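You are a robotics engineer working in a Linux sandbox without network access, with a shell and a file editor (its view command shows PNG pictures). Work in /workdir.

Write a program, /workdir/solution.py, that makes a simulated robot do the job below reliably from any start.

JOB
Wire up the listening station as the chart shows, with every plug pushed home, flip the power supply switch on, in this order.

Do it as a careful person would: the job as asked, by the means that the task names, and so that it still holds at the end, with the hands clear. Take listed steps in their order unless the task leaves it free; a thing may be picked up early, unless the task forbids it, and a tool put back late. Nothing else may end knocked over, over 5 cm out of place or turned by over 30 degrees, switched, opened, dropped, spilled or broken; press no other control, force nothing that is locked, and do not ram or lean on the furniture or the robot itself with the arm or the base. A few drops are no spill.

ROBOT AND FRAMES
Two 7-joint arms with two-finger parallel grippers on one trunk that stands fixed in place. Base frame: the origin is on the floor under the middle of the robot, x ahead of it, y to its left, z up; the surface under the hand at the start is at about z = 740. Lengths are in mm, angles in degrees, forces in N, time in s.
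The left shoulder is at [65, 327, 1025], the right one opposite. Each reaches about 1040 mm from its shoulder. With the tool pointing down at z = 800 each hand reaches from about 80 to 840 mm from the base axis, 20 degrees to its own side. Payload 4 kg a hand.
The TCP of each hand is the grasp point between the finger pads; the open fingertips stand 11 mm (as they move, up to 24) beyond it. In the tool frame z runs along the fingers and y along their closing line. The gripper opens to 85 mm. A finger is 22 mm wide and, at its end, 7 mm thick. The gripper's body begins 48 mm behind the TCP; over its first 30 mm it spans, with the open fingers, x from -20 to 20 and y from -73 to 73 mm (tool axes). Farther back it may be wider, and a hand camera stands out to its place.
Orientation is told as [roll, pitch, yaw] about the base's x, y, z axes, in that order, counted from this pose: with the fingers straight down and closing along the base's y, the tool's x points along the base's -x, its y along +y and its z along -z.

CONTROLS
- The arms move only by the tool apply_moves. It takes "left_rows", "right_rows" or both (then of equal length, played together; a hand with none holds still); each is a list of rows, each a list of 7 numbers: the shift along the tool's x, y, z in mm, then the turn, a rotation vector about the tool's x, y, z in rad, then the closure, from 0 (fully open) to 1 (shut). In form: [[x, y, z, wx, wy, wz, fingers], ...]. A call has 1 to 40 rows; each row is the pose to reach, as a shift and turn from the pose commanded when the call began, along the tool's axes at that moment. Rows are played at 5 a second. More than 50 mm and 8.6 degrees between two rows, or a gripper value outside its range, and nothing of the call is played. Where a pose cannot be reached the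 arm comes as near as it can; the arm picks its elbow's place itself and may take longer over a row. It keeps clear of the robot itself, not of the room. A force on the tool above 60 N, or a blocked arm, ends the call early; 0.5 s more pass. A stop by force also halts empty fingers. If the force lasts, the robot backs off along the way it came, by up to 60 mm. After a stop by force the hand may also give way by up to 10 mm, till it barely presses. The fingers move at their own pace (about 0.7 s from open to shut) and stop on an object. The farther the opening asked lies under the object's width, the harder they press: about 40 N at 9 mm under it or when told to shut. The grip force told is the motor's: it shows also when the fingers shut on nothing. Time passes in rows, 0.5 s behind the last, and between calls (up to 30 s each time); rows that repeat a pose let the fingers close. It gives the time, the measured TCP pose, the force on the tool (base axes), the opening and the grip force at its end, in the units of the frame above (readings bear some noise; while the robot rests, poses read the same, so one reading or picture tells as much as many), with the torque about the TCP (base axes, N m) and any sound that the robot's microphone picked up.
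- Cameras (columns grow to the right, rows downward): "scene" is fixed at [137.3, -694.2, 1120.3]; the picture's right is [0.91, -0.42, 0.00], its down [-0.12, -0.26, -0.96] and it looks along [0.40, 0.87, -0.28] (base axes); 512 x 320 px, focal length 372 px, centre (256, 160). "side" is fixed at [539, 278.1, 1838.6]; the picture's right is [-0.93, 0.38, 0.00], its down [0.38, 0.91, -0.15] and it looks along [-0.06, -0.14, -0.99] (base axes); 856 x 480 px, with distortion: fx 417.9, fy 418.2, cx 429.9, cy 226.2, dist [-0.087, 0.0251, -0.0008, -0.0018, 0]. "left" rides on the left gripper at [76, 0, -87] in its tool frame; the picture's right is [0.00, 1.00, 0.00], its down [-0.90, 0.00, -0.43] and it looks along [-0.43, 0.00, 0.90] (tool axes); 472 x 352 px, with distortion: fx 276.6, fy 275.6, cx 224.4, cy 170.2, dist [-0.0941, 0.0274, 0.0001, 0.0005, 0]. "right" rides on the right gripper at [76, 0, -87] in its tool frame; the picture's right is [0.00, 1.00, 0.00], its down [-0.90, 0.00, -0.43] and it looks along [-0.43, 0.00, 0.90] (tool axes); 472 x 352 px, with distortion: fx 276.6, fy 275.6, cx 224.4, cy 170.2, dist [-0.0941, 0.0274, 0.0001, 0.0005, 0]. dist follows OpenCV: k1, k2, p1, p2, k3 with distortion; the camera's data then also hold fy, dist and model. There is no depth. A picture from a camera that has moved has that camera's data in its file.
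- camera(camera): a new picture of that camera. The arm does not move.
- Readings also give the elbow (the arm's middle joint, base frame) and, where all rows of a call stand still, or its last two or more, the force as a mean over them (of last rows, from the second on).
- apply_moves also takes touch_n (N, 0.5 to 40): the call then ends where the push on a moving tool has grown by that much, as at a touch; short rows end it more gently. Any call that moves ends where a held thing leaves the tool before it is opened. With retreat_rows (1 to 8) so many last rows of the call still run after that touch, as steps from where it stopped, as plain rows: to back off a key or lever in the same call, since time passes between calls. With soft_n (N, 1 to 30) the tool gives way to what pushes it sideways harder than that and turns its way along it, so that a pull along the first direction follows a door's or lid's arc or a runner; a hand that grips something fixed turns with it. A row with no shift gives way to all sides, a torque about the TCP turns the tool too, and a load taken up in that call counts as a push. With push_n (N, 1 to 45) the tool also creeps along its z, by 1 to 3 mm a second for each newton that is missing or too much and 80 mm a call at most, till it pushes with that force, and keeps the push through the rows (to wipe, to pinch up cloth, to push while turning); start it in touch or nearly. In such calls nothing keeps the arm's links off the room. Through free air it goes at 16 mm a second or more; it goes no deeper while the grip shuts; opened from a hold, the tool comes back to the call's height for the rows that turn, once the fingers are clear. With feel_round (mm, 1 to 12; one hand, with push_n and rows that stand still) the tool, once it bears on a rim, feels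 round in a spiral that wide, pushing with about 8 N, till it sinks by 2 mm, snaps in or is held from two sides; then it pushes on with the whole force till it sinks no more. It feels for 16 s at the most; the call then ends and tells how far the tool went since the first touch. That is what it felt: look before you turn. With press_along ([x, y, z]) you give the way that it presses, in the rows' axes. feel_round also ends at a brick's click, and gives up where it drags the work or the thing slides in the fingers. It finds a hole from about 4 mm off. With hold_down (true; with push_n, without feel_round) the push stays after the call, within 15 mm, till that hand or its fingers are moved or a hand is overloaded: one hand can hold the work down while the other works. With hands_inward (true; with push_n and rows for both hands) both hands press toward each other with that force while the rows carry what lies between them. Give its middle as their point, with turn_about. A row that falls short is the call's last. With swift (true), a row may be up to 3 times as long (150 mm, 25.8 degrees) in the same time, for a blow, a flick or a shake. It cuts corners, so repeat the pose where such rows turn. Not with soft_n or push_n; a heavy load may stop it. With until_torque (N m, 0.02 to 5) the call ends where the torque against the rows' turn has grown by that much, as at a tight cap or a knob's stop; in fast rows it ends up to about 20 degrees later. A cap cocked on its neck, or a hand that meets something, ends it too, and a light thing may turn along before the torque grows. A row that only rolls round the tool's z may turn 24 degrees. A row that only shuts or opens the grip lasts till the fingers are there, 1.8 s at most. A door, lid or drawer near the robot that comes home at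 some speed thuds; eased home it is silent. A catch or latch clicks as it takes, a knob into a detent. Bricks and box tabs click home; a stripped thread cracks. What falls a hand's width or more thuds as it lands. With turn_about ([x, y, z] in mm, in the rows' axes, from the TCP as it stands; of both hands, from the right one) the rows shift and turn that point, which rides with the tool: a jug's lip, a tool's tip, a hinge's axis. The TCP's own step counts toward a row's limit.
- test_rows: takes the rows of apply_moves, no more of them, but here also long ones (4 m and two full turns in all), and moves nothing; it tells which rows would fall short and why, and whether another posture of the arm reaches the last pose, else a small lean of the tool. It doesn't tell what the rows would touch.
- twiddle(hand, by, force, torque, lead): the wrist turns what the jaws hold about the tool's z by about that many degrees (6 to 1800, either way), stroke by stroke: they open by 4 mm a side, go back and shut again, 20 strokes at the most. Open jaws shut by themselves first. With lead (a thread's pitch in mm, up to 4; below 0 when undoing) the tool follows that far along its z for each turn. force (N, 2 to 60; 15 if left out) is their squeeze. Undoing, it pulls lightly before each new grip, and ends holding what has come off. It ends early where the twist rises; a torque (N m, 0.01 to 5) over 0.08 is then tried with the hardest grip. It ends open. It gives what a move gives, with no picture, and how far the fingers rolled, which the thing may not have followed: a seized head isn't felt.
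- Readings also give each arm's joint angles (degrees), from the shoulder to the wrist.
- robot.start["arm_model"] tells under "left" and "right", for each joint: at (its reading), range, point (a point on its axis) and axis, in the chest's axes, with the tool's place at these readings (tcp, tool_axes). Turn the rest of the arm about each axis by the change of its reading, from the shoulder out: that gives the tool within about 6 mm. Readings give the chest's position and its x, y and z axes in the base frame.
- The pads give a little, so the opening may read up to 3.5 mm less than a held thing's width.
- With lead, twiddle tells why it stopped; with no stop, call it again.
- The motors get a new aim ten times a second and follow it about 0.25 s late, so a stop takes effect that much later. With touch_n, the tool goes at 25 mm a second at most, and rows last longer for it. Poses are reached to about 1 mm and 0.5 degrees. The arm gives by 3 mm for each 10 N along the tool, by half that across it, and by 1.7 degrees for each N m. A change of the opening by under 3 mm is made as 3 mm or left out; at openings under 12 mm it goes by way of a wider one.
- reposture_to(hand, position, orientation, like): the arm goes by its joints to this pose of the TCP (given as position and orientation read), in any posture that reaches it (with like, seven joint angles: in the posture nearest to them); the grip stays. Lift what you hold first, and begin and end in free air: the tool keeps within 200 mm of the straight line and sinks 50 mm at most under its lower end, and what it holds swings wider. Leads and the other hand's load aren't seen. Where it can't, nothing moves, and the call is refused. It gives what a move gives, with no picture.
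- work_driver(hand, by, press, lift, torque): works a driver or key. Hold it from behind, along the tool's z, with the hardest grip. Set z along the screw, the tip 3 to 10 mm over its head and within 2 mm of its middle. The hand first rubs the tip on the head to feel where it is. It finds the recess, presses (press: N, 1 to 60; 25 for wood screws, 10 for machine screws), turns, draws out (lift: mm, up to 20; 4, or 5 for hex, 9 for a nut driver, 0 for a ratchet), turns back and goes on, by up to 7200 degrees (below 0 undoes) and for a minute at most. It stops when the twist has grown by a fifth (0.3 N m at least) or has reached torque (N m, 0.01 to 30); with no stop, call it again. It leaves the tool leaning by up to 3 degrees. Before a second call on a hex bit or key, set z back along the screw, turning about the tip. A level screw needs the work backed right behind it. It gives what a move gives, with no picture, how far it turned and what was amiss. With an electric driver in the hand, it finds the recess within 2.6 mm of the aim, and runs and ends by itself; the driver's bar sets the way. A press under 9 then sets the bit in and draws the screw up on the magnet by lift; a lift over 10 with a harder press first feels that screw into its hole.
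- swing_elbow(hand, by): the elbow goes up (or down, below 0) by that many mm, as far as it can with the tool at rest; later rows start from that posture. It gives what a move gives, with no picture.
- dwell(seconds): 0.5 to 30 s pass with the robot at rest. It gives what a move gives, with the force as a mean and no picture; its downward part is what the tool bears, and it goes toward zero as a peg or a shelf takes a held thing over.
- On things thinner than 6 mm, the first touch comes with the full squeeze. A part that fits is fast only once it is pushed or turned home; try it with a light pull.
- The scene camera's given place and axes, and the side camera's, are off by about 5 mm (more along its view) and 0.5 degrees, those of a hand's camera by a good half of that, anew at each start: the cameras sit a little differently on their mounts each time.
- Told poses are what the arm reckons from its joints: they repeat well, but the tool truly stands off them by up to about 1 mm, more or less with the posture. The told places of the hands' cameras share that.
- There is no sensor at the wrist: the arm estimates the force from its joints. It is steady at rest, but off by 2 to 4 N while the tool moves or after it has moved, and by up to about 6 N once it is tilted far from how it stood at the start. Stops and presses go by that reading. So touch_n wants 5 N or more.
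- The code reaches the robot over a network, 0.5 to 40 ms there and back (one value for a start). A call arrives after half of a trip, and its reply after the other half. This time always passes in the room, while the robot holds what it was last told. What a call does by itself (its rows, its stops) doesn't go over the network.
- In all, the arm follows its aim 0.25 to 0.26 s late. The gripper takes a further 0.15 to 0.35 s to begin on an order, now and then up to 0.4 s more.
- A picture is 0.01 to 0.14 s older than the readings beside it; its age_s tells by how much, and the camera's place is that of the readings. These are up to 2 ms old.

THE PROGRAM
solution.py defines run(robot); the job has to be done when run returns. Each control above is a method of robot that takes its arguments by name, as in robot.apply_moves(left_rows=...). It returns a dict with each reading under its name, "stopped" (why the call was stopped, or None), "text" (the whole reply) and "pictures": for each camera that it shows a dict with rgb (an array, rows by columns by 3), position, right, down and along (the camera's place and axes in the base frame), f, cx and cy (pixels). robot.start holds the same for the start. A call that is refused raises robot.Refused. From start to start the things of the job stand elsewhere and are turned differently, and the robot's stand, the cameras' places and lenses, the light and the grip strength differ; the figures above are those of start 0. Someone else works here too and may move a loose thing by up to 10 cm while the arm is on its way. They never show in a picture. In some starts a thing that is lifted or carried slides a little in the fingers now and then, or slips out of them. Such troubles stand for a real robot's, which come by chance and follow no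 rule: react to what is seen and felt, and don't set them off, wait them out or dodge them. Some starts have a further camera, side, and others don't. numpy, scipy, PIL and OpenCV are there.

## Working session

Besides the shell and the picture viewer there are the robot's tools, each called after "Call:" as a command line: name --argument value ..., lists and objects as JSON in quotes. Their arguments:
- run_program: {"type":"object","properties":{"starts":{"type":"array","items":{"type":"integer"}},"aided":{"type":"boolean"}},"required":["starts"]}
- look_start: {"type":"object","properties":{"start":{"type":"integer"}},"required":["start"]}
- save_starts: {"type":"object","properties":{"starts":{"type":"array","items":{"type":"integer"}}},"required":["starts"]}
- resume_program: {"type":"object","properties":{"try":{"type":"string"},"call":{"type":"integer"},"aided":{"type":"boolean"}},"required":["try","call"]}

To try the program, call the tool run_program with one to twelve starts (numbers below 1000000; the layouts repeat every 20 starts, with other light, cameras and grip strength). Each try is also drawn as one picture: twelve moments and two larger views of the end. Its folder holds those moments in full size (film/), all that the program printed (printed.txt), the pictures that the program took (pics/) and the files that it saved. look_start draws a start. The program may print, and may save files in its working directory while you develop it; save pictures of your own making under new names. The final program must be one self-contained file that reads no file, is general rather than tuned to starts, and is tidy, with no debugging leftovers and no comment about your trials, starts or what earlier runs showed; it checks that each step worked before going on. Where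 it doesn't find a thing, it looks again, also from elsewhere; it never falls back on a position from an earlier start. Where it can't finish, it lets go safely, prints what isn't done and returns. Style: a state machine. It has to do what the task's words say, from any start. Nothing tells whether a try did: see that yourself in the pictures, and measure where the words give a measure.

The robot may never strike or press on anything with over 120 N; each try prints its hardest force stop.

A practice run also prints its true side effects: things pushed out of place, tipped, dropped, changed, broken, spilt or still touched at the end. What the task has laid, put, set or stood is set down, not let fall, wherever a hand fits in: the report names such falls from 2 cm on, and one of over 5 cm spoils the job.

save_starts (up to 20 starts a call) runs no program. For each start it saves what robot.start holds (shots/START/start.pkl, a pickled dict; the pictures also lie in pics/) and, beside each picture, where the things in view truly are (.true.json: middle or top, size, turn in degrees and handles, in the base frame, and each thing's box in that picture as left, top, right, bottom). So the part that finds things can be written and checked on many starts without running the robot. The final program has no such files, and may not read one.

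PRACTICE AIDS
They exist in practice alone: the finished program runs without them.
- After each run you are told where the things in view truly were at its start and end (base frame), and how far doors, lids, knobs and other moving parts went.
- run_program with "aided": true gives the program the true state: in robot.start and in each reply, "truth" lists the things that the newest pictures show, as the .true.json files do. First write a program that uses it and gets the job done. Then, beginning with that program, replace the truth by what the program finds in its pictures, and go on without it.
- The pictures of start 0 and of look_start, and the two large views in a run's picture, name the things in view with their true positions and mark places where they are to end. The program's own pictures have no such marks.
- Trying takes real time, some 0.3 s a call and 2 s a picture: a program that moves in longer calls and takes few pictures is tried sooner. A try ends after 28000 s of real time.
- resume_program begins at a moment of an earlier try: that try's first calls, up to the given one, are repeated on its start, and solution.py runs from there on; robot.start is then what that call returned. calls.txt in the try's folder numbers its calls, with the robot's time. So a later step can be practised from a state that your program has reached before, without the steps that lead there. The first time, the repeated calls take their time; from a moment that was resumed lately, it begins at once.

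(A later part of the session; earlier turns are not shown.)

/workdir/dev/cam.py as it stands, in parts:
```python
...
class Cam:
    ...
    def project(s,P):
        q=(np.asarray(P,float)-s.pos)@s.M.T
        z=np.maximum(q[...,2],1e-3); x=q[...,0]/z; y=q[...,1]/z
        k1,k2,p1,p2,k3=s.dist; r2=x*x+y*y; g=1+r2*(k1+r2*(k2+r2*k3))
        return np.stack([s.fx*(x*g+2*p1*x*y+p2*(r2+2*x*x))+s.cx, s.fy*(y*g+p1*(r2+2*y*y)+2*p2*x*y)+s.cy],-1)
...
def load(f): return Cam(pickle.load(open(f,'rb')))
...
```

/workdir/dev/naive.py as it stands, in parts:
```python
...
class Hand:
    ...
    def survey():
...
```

```bash
cd /workdir; cat dev/cam.py dev/ba.py dev/mont.py dev/pm.py
```

```text
import numpy as np, cv2, pickle
class Cam:
    def __init__(s,pic):
        s.rgb=pic['rgb']; s.pos=np.array(pic['position'],float)
        M=np.array([pic['right'],pic['down'],pic['along']],float)
        u,_,v=np.linalg.svd(M); s.M=u@v
        s.fx=pic['f']; s.fy=pic.get('fy',pic['f']); s.cx=pic['cx']; s.cy=pic['cy']
        s.dist=np.array(pic.get('dist',np.zeros(5)),float)
    def project(s,P):
        q=(np.asarray(P,float)-s.pos)@s.M.T
        z=np.maximum(q[...,2],1e-3); x=q[...,0]/z; y=q[...,1]/z
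        k1,k2,p1,p2,k3=s.dist; r2=x*x+y*y; g=1+r2*(k1+r2*(k2+r2*k3))
        return np.stack([s.fx*(x*g+2*p1*x*y+p2*(r2+2*x*x))+s.cx, s.fy*(y*g+p1*(r2+2*y*y)+2*p2*x*y)+s.cy],-1)
    def ray(s,uv):
        uv=np.asarray(uv,float); K=np.array([[s.fx,0,s.cx],[0,s.fy,s.cy],[0,0,1]])
        n=cv2.undistortPointsIter(uv.reshape(-1,1,2),K,s.dist,None,None,(3,30,1e-9)).reshape(uv.shape)
        d=np.concatenate([n,np.ones(uv.shape[:-1]+(1,))],-1)@s.M
        return d/np.linalg.norm(d,axis=-1,keepdims=True)
    def hit(s,uv,axis,val):
        d=s.ray(uv); t=(val-s.pos[axis])/d[...,axis]; return s.pos+d*t[...,None]
    def sample(s,P,interp=cv2.INTER_CUBIC):
        uv=s.project(P).astype(np.float32)
        return cv2.remap(s.rgb,uv[...,0],uv[...,1],interp)
def load(f): return Cam(pickle.load(open(f,'rb')))
def panel(c,x,y0,y1,z0,z1,res):
    Y,Z=np.meshgrid(np.arange(y0,y1,-res),np.arange(z0,z1,-res))
    return c.sample(np.stack([np.full_like(Y,x,dtype=float),Y,Z],-1))
def tri(cams,uvs):
    A=np.zeros((3,3)); b=np.zeros(3)
    for c,uv in zip(cams,uvs):
        d=c.ray(np.array(uv,float)); Q=np.eye(3)-np.outer(d,d); A+=Q; b+=Q@c.pos
    return np.linalg.solve(A,b)
import sys,glob,pickle,copy; sys.path.insert(0,'dev')
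from cam import *
from scipy.optimize import least_squares
from scipy.spatial.transform import Rotation as Rot
S=[('A',26.3,'dc','dark'),('B',-26.3,'dc','dark'),('SP',-129.5,'dc','light'),('SV',-185.7,'video','light'),('CP',-268.7,'dc','mid'),('CV',-311,'video','mid'),('CN',-355,'net','mid'),('MIC',-396.5,'jack','mid'),('CS',-435.5,'jack','mid'),('RN',-514,'net','mid'),('PH',-562,'jack','mid'),('SI',-664.5,'jack','dark')]
HOLE=dict(dc=(3.2,3.2,True),jack=(2.2,2.2,True),video=(7.5,2.75,False),net=(6.5,4.6,False))
RES=0.25
def templ(kind,tone):
    a,b,rnd=HOLE[kind]; ny=int((a+3)/RES); nz=int((b+3)/RES)
    y,z=np.meshgrid(np.arange(-ny,ny+1)*RES,np.arange(-nz,nz+1)*RES)
    d=np.hypot(y,z)-a if rnd else np.maximum(abs(y)-a,abs(z)-b)
    bg=dict(dark=.25,mid=.55,light=1.)[tone]
    t=np.where(d<0,.15,np.where(d<.8,.8,bg)).astype(np.float32)
    return cv2.GaussianBlur(t,(0,0),.45/RES)
def find(c,P,kind,tone,rad):
    t=templ(kind,tone); m=int(rad/RES); nz,ny=t.shape[0]//2+m,t.shape[1]//2+m
    y,z=np.meshgrid(np.arange(-ny,ny+1)*RES,np.arange(-nz,nz+1)*RES)
    G=P+np.stack([0*y,y,z],-1); uv=c.project(P)
    if not(12<uv[0]<460 and 12<uv[1]<340): return None
    g=c.sample(G).astype(np.float32).mean(-1)
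    r=cv2.matchTemplate(g,t,cv2.TM_CCOEFF_NORMED); i,j=np.unravel_index(r.argmax(),r.shape)
    if min(i,j)==0 or max(i,j)==2*m: return None
    di=(r[i-1,j]-r[i+1,j])/(2*(r[i-1,j]-2*r[i,j]+r[i+1,j])); dj=(r[i,j-1]-r[i,j+1])/(2*(r[i,j-1]-2*r[i,j]+r[i,j+1]))
    return c.project(P+[0,(j+dj-m)*RES,(i+di-m)*RES]),r[i,j]
def corr(c,x):
    d=copy.copy(c); d.pos=c.pos+x[:3]@c.M; d.M=Rot.from_rotvec(np.radians(x[3:6])).as_matrix()@c.M; return d
if __name__=='__main__':
  for run,X,Y in [(0,630,435),(2,630,235),(9,580,285)]:
    for hand in ['left','right']:
        D=[pickle.load(open(f,'rb')) for f in sorted(glob.glob(f'runs/006_start{run}/*cal.pkl'))]
        C=[Cam(d) for d in D if d['hand']==hand]
        x=np.zeros(9)
        for rad in (9,3):
            obs=[]
            for ci,c in enumerate(C):
                for si,(n,u,k,t) in enumerate(S):
                    P=np.array([X,Y+u,770.])+x[6:]
                    r=find(corr(c,x),P,k,t,rad)
                    if r and r[1]>.72 and np.linalg.norm(P-c.pos)<300: obs.append((ci,si,*r))
            def res(x,raw=False):
                cs=[corr(c,x) for c in C]
                e=np.array([cs[ci].project(np.array([X,Y+S[si][1],770.])+x[6:])-uv for ci,si,uv,q in obs])
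                if raw: return e
                return np.r_[e.ravel()/.5,x[:3]/3,x[3:6]/.3,x[8]/2]
            x=least_squares(res,x,loss='soft_l1').x
        e=res(x,True); print(run,hand,np.round(x,2),'n',len(obs),'rms',np.round(np.sqrt((e**2).mean(0)),2),'med',np.round(np.median(abs(e),0),2))
        cs=[corr(c,x) for c in C]
        out=[]
        for si,s in enumerate(S):
            h=[cs[ci].hit(uv,0,X+x[6])-[X+x[6],Y+x[7],770+x[8]] for ci,sj,uv,q in obs if sj==si]
            if h: out.append('%s %d %.1f/%.1f q%.2f'%(s[0],len(h),*np.median(h,0)[1:],np.median([o[3] for o in obs if o[1]==si])))
        print('   ',' | '.join(out))
        print('    per view',[np.round(np.mean([ee for ee,o in zip(e,obs) if o[0]==ci] or [[0,0]],0),1).tolist() for ci in range(len(C))])
import sys, os
from PIL import Image, ImageDraw
def mont(files, out, cols, scale=1.0, labels=None, crop=None):
    ims=[]
    for i,f in enumerate(files):
        im = Image.open(f).convert('RGB') if isinstance(f,str) else Image.fromarray(f)
        if crop: im=im.crop(crop)
        if scale!=1: im=im.resize((int(im.width*scale),int(im.height*scale)),Image.LANCZOS)
        d=ImageDraw.Draw(im); d.text((3,3),str(labels[i]) if labels else (f[-28:] if isinstance(f,str) else str(i)),fill=(255,255,0))
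        ims.append(im)
    w=max(i.width for i in ims); h=max(i.height for i in ims)
    rows=(len(ims)+cols-1)//cols
    M=Image.new('RGB',(w*cols,h*rows))
    for i,im in enumerate(ims): M.paste(im,((i%cols)*w,(i//cols)*h))
    M.save(out)
if __name__=='__main__':
    mont(sys.argv[4:],sys.argv[1],int(sys.argv[2]),float(sys.argv[3]))
import pickle,sys,glob,os
sys.path.insert(0,'/workdir/dev')
from mont import mont
cols=int(sys.argv[1]); sc=float(sys.argv[2]); fs=sys.argv[3:]
mont([pickle.load(open(f,'rb'))['rgb'][::-1,::-1].copy() for f in fs],'/workdir/dev/m.png',cols,sc,labels=[f.split('/')[-2][-7:]+' '+os.path.basename(f)[:-4] for f in fs])
```

View /workdir/start0/pics/000_side.png

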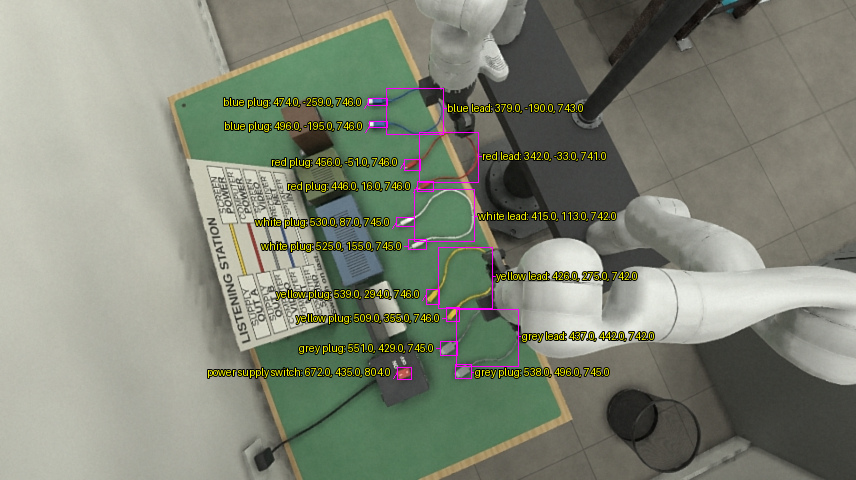

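View /workdir/start0/pics/000_scene.png

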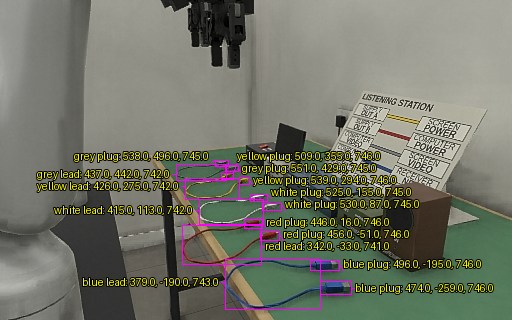

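```bash
cd /workdir; ls runs/006_start0 runs/007_start15; cat runs/006_start0/printed.txt | cut -c1-330 | head -70
```

```text
runs/006_start0:
001_cal.pkl
002_cal.pkl
003_cal.pkl
004_cal.pkl
005_cal.pkl
006_cal.pkl
007_cal.pkl
008_cal.pkl
009_cal.pkl
010_cal.pkl
011_cal.pkl
012_cal.pkl
013_cal.pkl
014_cal.pkl
015_survey.pkl
016_survey.pkl
017_top_yellow.pkl
018_hover_yellow.pkl
019_open_yellow.pkl
020_shut_yellow.pkl
021_pre_yellow.pkl
022_in_yellow.pkl
023_survey.pkl
024_survey.pkl
025_top_yellow.pkl
026_hover_yellow.pkl
027_open_yellow.pkl
028_shut_yellow.pkl
029_pre_yellow.pkl
030_in_yellow.pkl
031_survey.pkl
032_survey.pkl
033_top_grey.pkl
034_hover_grey.pkl
035_open_grey.pkl
036_shut_grey.pkl
037_pre_grey.pkl
038_in_grey.pkl
039_survey.pkl
040_survey.pkl
041_top_grey.pkl
042_hover_grey.pkl
043_open_grey.pkl
044_shut_grey.pkl
045_pre_grey.pkl
046_in_grey.pkl
047_survey.pkl
048_survey.pkl
049_top_white.pkl
050_hover_white.pkl
051_open_white.pkl
052_shut_white.pkl
053_pre_white.pkl
054_in_white.pkl
055_survey.pkl
056_survey.pkl
057_top_white.pkl
058_hover_white.pkl
059_open_white.pkl
060_shut_white.pkl
061_pre_white.pkl
062_fail_white.pkl
063_survey.pkl
064_survey.pkl
065_top_white.pkl
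066_hover_white.pkl
067_open_white.pkl
068_shut_white.pkl
069_survey.pkl
070_survey.pkl
071_top_blue.pkl
072_hover_blue.pkl
073_open_blue.pkl
074_shut_blue.pkl
075_survey.pkl
076_survey.pkl
077_top_red.pkl
078_hover_red.pkl
079_open_red.pkl
080_shut_red.pkl
081_survey.pkl
082_survey.pkl
calls.txt
film
film.png
pics
printed.txt
solution.py

runs/007_start15:
001_sw0.pkl
002_sw1.pkl
003_sw2.pkl
calls.txt
film
film.png
pics
printed.txt
solution.py
yellow left plug ([509.0, 355.0, 746.0], 27.0, 90, [12.0, 12.0, 48.0], [740.0, 752.0]) to 26.3 relay False reach 374 491
   F [0.1, 0.0, -0.3] op 11.9 inhand ([-1.7, 0.3, 22.3], 0, 90) q [  -8.   39.  -14.  120. -117.  -18.  -89.]
   pre op 11.9 inhand ([-1.9, -0.2, 22.1], 0, 90) err [-0.8 -0.1 -0.6] F [1.7, -0.3, -0.4] q [ -42.   49.  -41.  101. -127.  -33.  -28.]
   push True [([-8.3, 0.1, -0.3], -6, ''), ([-6.1, 0.1, -0.0], -12, ''), ([-5.0, 0.1, 0.1], -18, ''), ([-4.0, 0.2, 0.4], -24, ''), ([-0.1, 0.3, 0.1], -23, 'snap')]
   in [([616.0, 461.0, 770.0], 0.0, 90), ([542.0, 297.0, 746.0], -27.0, 90)]
yellow left plug ([542.0, 297.0, 746.0], -27.0, 90, [12.0, 12.0, 48.0], [740.0, 752.0]) to -129.5 relay False reach 407 474
   F [1.0, -0.1, -1.3] op 11.9 inhand ([-1.4, -0.3, 22.9], 0, 90) q [ -35.   54.  -53.  113. -106.  -35.  -37.]
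   pre op 11.9 inhand ([-1.0, -0.0, 22.3], 0, 90) err [ 0.  -0.4 -0.2] F [1.6, 1.5, -1.8] q [ -27.   51.  -48.  104. -113.  -40.  -59.]
   push True [([-6.7, 1.1, 0.2], -4, ''), ([-4.2, 1.1, -0.0], -10, ''), ([-0.3, 1.2, 0.3], -10, 'snap')]
   in [([616.0, 461.0, 770.0], 0.0, 90), ([615.0, 306.0, 770.0], 0.0, 90)]
grey left plug ([551.0, 429.0, 745.0], 11.0, 90, [21.0, 11.0, 47.0], [740.0, 751.0]) to -311 relay False reach 416 516
   F [0.6, 0.8, -1.1] op 21.2 inhand ([-0.9, -0.3, 22.9], 0, 90) q [ -42.   51.  -47.  112. -105.  -35.  -65.]
   pre op 21.2 inhand ([-1.3, 0.2, 23.1], 0, 90) err [ 0.  -0.2  1. ] F [0.6, -1.1, -1.6] q [  -4.   56.  -51.   95. -111.  -50.  -76.]
   push True [([-7.9, -0.3, 0.6], -8, ''), ([-6.8, -0.1, 0.7], -14, ''), ([-4.6, 0.1, 0.8], -18, ''), ([-0.3, 0.1, 0.8], -19, 'snap')]
   in [([542.0, 475.0, 745.0], 82.0, 90), ([615.0, 124.0, 770.0], 0.0, 90)]
grey left plug ([542.0, 475.0, 745.0], 82.0, 90, [21.0, 11.0, 47.0], [740.0, 751.0]) to -185.7 relay False reach 475 480
   F [2.3, 2.1, 3.9] op 20.9 inhand ([-1.1, 0.2, 25.1], 0, 93) q [ -25.   48.  -28.  100. -126.  -45. -119.]
   pre op 21.2 inhand ([-1.0, 0.4, 25.1], 0, 93) err [-0.3 -0.6 -0. ] F [-0.6, 0.2, -0.2] q [ -20.   52.  -49.  103. -112.  -42.  -66.]
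   push True [([-8.1, 0.5, 0.5], -7, ''), ([-7.3, 0.5, 0.9], -15, ''), ([-5.1, 0.7, 0.9], -18, ''), ([-0.7, 0.9, 1.1], -18, 'snap')]
   in [([615.0, 250.0, 769.0], 0.0, 93), ([615.0, 124.0, 770.0], 0.0, 90)]
white right plug ([530.0, 87.0, 745.0], 4.0, 90, [11.0, 11.0, 52.0], [740.0, 751.0]) to -664.5 relay False reach 562 484
   F [0.2, -0.8, 1.6] op 10.8 inhand ([-0.9, 0.9, 22.6], 0, 90) q [  22.   64.  -51.   80. -110.  -60.  -88.]
   pre op 10.8 inhand ([-1.2, 0.1, 22.2], -1, 90) err [1.3 0.4 0.1] F [0.9, -0.2, 2.8] q [ -19.   54.  -53.  103. -108.  -47.  -71.]
   push True [([-9.3, -0.5, -0.2], 0, ''), ([-2.9, -0.7, -0.0], -7, ''), ([-0.4, -0.6, -0.2], -12, ''), ([2.3, -0.6, 0.1], -14, 'snap')]
   in [([518.0, 137.0, 746.0], 75.0, 89), ([618.0, -229.0, 770.0], -1.0, 90)]
white left plug ([518.0, 137.0, 746.0], 75.0, 89, [11.0, 11.0, 52.0], [740.0, 752.0]) to -435.5 relay False reach 519 577
   F [3.0, 1.8, 2.9] op 11.2 inhand ([3.6, 0.1, 22.0], 0, 89) q [  19.   51.  -23.   91. -139.  -54. -138.]
   pre op 10.8 inhand ([4.1, -0.0, 25.2], 0, 101) err [0.6 1.5 0.4] F [0.9, 3.8, -0.9] q [  16.   56.  -40.   82. -122.  -51.  -76.]
   push False [([-10.1, 0.4, 0.4], 0, ''), ([-3.8, -0.8, -1.2], -5, ''), ([-3.1, -1.1, -1.0], -12, ''), ([-2.2, -1.2, -0.5], -17, ''), ([-1.4, -1.3, -0.7], -23, ''), ([-1.2, -1.4, -0.5], -29, ''), ([-0.9, -1.4, 0.1], -35, '')]
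white right plug ([513.0, 1.0, 755.0], -39.0, 106, [11.0, 11.0, 52.0], [741.0, 770.0]) to -435.5 relay False reach 547 577
   F [1.6, 0.0, 0.1] op 0.0 inhand ([0.2, 1.2, 35.0], -7, 91) q [  25.   56.  -36.   84. -126.  -60. -121.]
   BAD GRASP
blue left plug ([496.0, -194.0, 746.0], -19.0, 90, [15.0, 13.0, 51.0], [740.0, 753.0]) to -355 relay False reach 609 535
   F [0.1, 0.3, -1.1] op 0.0 inhand ([-20.0, -61.9, 47.3], -2, 90) q [  30.   58.  -41.   80. -123.  -52.  -72.]
   BAD GRASP
red left plug ([479.0, -5.0, 746.0], 4.0, 90, [12.0, 12.0, 48.0], [740.0, 752.0]) to -26.3 relay False reach 478 480
   F [0.1, 0.8, -0.7] op 0.0 inhand ([0.1, -65.9, 42.7], -2, 90) q [  20.   43.  -30.  108. -123.  -37.  -96.]
   BAD GRASP
```

```bash
cd /workdir; python3 dev/pm.py 4 1 $(ls runs/006_start0/*survey.pkl | head -16)
```

```text
(no output)
```

View /workdir/dev/m.png

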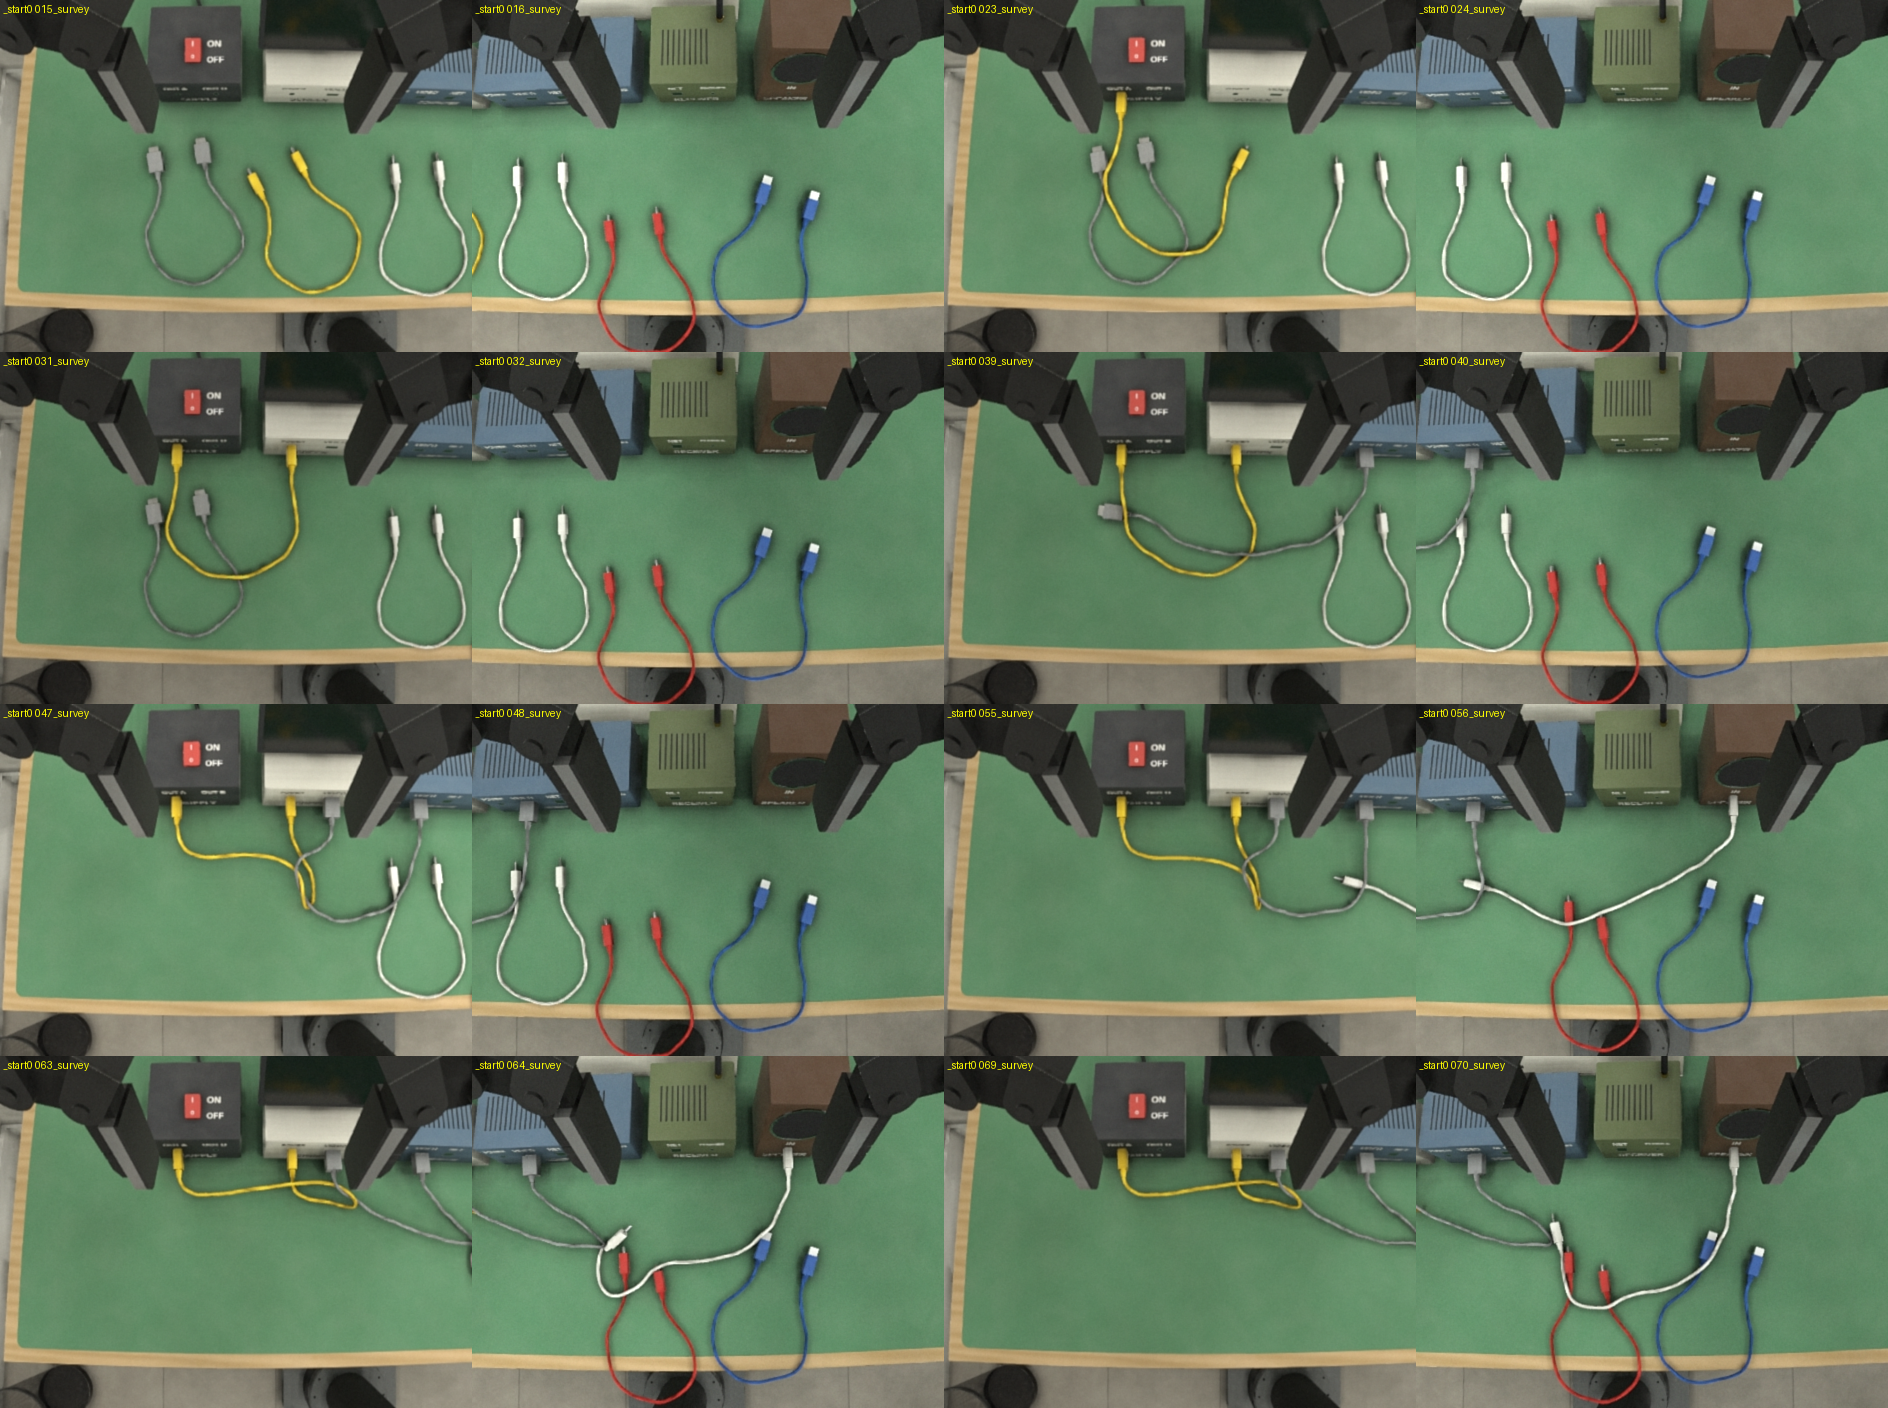

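```bash
cd /workdir; r=runs/006_start0; python3 dev/pm.py 4 1 $r/017* $r/018* $r/020* $r/021* $r/041* $r/042* $r/044* $r/045* $r/057* $r/060* $r/061* $r/062* $r/071* runs/007_start15/*.pkl
```

```text
(no output)
```

View /workdir/dev/m.png

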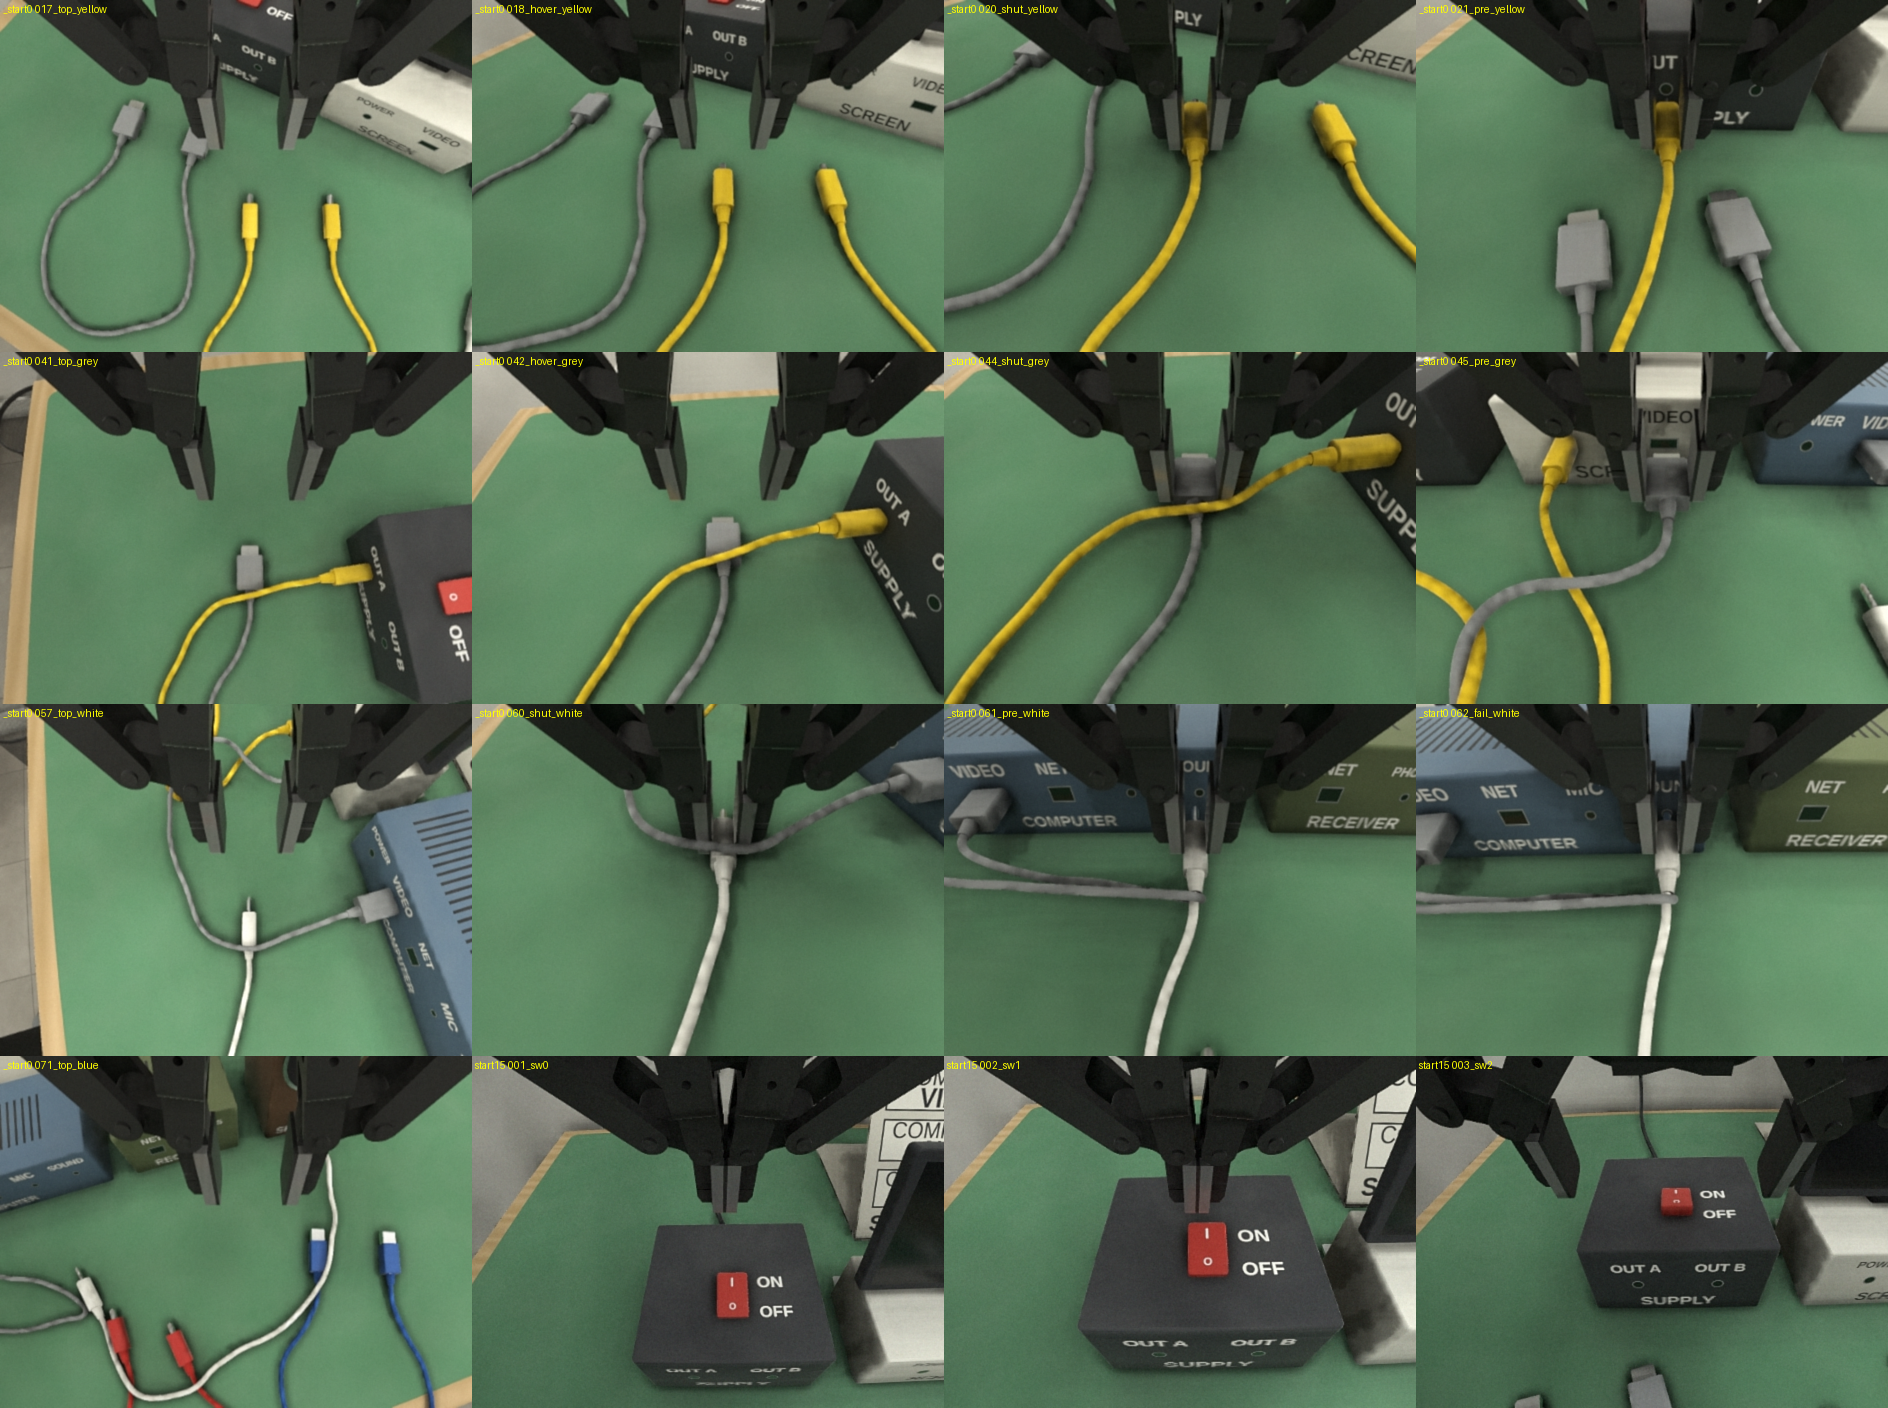

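```bash
cd /workdir; ls runs/006_start0/pics | head -8; ls runs/006_start0/pics | wc -l; cat runs/006_start0/pics/$(ls runs/006_start0/pics | grep json | sed -n 7p); echo; head -c 1500 runs/006_start0/calls.txt; echo; tail -n 3 runs/006_start0/calls.txt | cut -c1-400; python3 - <<'E'
import pickle
s=pickle.load(open('shots/0/start.pkl','rb'))
print(s.keys()); print({k:(v if k!='rgb' else v.shape) for k,v in s['pictures']['left'].items()})
import json,glob
for i in range(20):
    s=pickle.load(open(f'shots/{i}/start.pkl','rb'))
    p=s['pictures']['left']; q=s['pictures']['right']
    print(i,s['left_position'],s['right_position'],s['chest position'],s['chest axes'][0],round(p['f']),round(p['cx']),round(p['cy']),round(q['f']),round(q['cx']),round(q['cy']),p['rgb'].shape)
E
```

```text
000_left.json
000_left.png
000_right.json
000_right.png
000_scene.json
000_scene.png
000_side.json
000_side.png
172
{"position": [483.5, 203.9, 876.4], "right": [-0.578, 0.8161, -0.0035], "down": [0.52, 0.3717, 0.769], "along": [0.6288, 0.4427, -0.6393], "f": 276.6, "cx": 224.4, "cy": 170.2, "fy": 275.6, "dist": [-0.0941, 0.0274, 0.0001, 0.0005, 0], "model": "radial", "age_s": 0.048}
1 13.1 s reposture_to
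2 27.4 s reposture_to
3 28.7 s apply_moves
4 30.7 s apply_moves
5 30.7 s camera
6 32.3 s apply_moves
7 32.3 s camera
8 35.0 s apply_moves
9 35.0 s camera
10 36.9 s apply_moves
11 36.9 s camera
12 40.5 s apply_moves
13 40.5 s camera
14 42.3 s apply_moves
15 42.3 s camera
16 44.2 s apply_moves
17 44.3 s camera
18 46.3 s apply_moves
19 47.8 s apply_moves
20 51.5 s apply_moves
21 51.5 s camera
22 53.0 s apply_moves
23 53.1 s camera
24 56.4 s apply_moves
25 56.4 s camera
26 58.4 s apply_moves
27 58.5 s camera
28 60.5 s apply_moves
29 60.5 s camera
30 62.0 s apply_moves
31 62.1 s camera
32 64.0 s apply_moves
33 64.0 s camera
34 66.0 s apply_moves
35 67.5 s apply_moves
36 68.2 s apply_moves
37 68.2 s camera
38 68.3 s camera
39 71.4 s apply_moves
40 72.7 s apply_moves
41 72.7 s camera
42 74.2 s apply_moves
43 74.2 s camera
44 75.4 s apply_moves
45 75.4 s camera
46 76.9 s apply_moves
47 77.0 s camera
48 79.3 s apply_moves
49 80.6 s apply_moves
50 80.7 s camera
51 81.6 s apply_moves
52 82.9 s apply_moves
53 84.3 s apply_moves
54 85.6 s apply_moves
55 86.9 s apply_moves
56 88.2 s apply_moves
57 89.2 s apply_moves
58 90.7 s apply_moves
59 90.7 s camera
60 91.9 s apply_moves
61 93.5 s apply_moves
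62 96.6 s apply_moves
63 96.6 s camera
64 96.7 s camera
65 99.8 s apply_moves
66 101.4 s apply_moves
67 101.5 s camera
68 102.8 s apply_moves
69 102.8 s camera
70 104.0 s apply_moves
71 104.0 s camera
72 105.7 s apply_moves
73 105.8 s camera
74 107.9 s apply_moves
75 109.2 s
235 308.9 s apply_moves
236 309.0 s camera
237 309.0 s camera
dict_keys(['stopped', 'text', 'time', 'left_position', 'left_orientation', 'left_wrist_force', 'left_torque', 'left_opening', 'left_grasp_force', 'left_joint angles', 'left_elbow', 'right_position', 'right_orientation', 'right_wrist_force', 'right_torque', 'right_opening', 'right_grasp_force', 'right_joint angles', 'right_elbow', 'chest position', 'chest axes', 'pictures', 'arm_model'])
{'position': array([ 354.3,  331.8, 1230.2]), 'right': array([-1.4e-03,  1.0e+00, -1.0e-04]), 'down': array([0.9026, 0.0012, 0.4305]), 'along': array([ 4.305e-01,  5.000e-04, -9.026e-01]), 'f': 276.6, 'cx': 224.4, 'cy': 170.2, 'fy': 275.6, 'dist': array([-0.0941,  0.0274,  0.0001,  0.0005,  0.    ]), 'model': 'radial', 'age_s': 0.045, 'rgb': (352, 472, 3)}
0 [430.3, 332.1, 1144.0] [376.2, -15.0, 1104.4] [0.0, -0.0, 1025.0] [1.0, 0.0004, 0.0] 277 224 170 277 224 170 (352, 472, 3)
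1 [473.5, 267.2, 1057.9] [448.4, -103.6, 1108.4] [-0.2, 0.1, 1024.7] [1.0, 0.0, 0.0] 277 224 170 277 224 170 (352, 472, 3)
2 [431.9, 158.5, 1116.4] [418.6, -190.7, 1131.1] [0.0, 0.0, 1025.1] [1.0, 0.0, 0.0] 277 224 170 277 224 170 (352, 472, 3)
3 [425.3, 175.2, 1146.7] [423.6, -177.5, 1107.9] [-0.0, -0.1, 1024.8] [1.0, 0.0004, 0.0] 277 224 170 277 224 170 (352, 472, 3)
4 [473.2, 431.2, 1072.6] [374.0, -32.3, 1079.4] [-0.1, -0.2, 1024.8] [1.0, 0.0004, 0.0] 277 224 170 277 224 170 (352, 472, 3)
5 [465.0, 281.8, 1084.0] [430.2, -162.6, 1132.2] [0.1, 0.2, 1024.9] [1.0, 0.0004, 0.0] 277 224 170 277 224 170 (352, 472, 3)
6 [424.4, 176.3, 1061.0] [429.1, -165.3, 1097.2] [-0.2, 0.1, 1024.7] [1.0, 0.0004, 0.0] 277 224 170 277 224 170 (352, 472, 3)
7 [486.0, 474.8, 1091.9] [375.9, -17.1, 1133.8] [0.1, -0.0, 1024.7] [1.0, 0.0, 0.0] 277 224 170 277 224 170 (352, 472, 3)
8 [427.9, 446.0, 1088.3] [453.4, -76.6, 1119.8] [0.2, -0.1, 1024.7] [1.0, 0.0004, 0.0] 277 224 170 277 224 170 (352, 472, 3)
9 [423.5, 179.5, 1135.1] [435.2, -149.1, 1089.6] [0.1, 0.2, 1024.7] [1.0, 0.0, 0.0] 277 224 170 277 224 170 (352, 472, 3)
10 [441.2, 317.4, 1108.9] [371.6, -59.3, 1157.2] [-0.1, 0.1, 1024.8] [1.0, 0.0, 0.0] 277 224 170 277 224 170 (352, 472, 3)
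11 [442.6, 125.4, 1059.6] [420.8, -185.1, 1125.1] [0.1, 0.0, 1024.7] [1.0, 0.0, 0.0] 277 224 170 277 224 170 (352, 472, 3)
12 [372.7, 268.8, 1164.9] [445.9, -113.0, 1084.8] [-0.1, 0.0, 1024.7] [1.0, 0.0, 0.0] 277 224 170 277 224 170 (352, 472, 3)
13 [440.6, 318.6, 1082.1] [448.9, -98.2, 1056.0] [0.0, 0.1, 1024.7] [1.0, 0.0, 0.0] 277 224 170 277 224 170 (352, 472, 3)
14 [425.7, 337.3, 1132.5] [366.6, -87.3, 1157.0] [-0.0, -0.0, 1024.8] [1.0, 0.0, 0.0] 277 224 170 277 224 170 (352, 472, 3)
15 [441.7, 129.0, 1130.0] [351.1, -135.2, 1155.0] [-0.0, 0.0, 1024.6] [1.0, 0.0, 0.0] 277 224 170 277 224 170 (352, 472, 3)
16 [456.5, 295.2, 1107.4] [373.5, -44.3, 1085.9] [0.0, 0.0, 1024.6] [1.0, 0.0004, 0.0] 277 224 170 277 224 170 (352, 472, 3)
17 [495.5, 383.7, 1086.1] [376.3, -4.9, 1088.0] [0.0, -0.1, 1024.8] [1.0, 0.0004, 0.0] 277 224 170 277 224 170 (352, 472, 3)
18 [407.2, 213.5, 1104.9] [438.7, -138.7, 1083.6] [-0.1, 0.1, 1024.8] [1.0, 0.0004, 0.0] 277 224 170 277 224 170 (352, 472, 3)
19 [431.9, 157.0, 1120.3] [417.8, -191.8, 1145.9] [-0.0, 0.1, 1024.9] [1.0, 0.0, 0.0] 277 224 170 277 224 170 (352, 472, 3)
```

```bash
cd /workdir; python3 - <<'E'
import sys,glob,pickle; sys.path.insert(0,'dev')
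from cam import *
# colour ratios of the devices against the table
for run,X,Y in [(0,630,435),(2,630,235),(9,580,285)]:
    fs=sorted(glob.glob(f'runs/006_start{run}/*survey.pkl'))[:2]
    for f in fs:
        c=load(f); im=c.rgb.astype(float); g=(im[...,1]>1.25*im[...,0])&(im[...,1]>1.2*im[...,2]); G=np.median(im[g],0)
        out={}
        for n,p in dict(sup=(20,-35,802),sw=(38,0,806),scr=(15,-160,796),cmp=(12,-430,797),cmp2=(12,-262,797),rec=(15,-560,801),spk=(20,-660,860)).items():
            uv=c.project([X+p[0],Y+p[1],p[2]]).round().astype(int)
            if 2<uv[0]<470 and 2<uv[1]<350: out[n]=np.round(im[uv[1]-1:uv[1]+2,uv[0]-1:uv[0]+2].mean((0,1))/G,2).tolist()
        print(run,G,out)
E
```

```text
0 [ 97. 138. 100.] {'sup': [0.75, 0.53, 0.71], 'sw': [2.28, 0.89, 1.13], 'scr': [2.13, 1.47, 1.84], 'cmp2': [1.22, 0.86, 1.11]}
0 [104. 149. 110.] {'cmp': [0.42, 0.31, 0.36], 'cmp2': [1.1, 0.92, 1.4], 'rec': [1.01, 0.77, 0.74], 'spk': [1.01, 0.57, 0.63]}
2 [ 98. 132.  99.] {'sup': [0.69, 0.48, 0.65], 'sw': [2.13, 0.73, 0.9], 'scr': [2.15, 1.48, 1.84], 'cmp2': [1.17, 0.81, 1.04]}
2 [ 91. 127.  97.] {'cmp': [0.59, 0.47, 0.65], 'cmp2': [1.06, 0.87, 1.34], 'rec': [1.02, 0.76, 0.74], 'spk': [1.12, 0.61, 0.66]}
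9 [ 94. 137. 112.] {'sup': [0.73, 0.52, 0.69], 'sw': [2.11, 0.77, 0.93], 'scr': [2.12, 1.48, 1.81], 'cmp2': [1.19, 0.84, 1.08]}
9 [120. 153. 111.] {'cmp': [0.39, 0.28, 0.32], 'cmp2': [1.03, 0.88, 1.32], 'rec': [0.94, 0.72, 0.69], 'spk': [1.06, 0.59, 0.63]}
```

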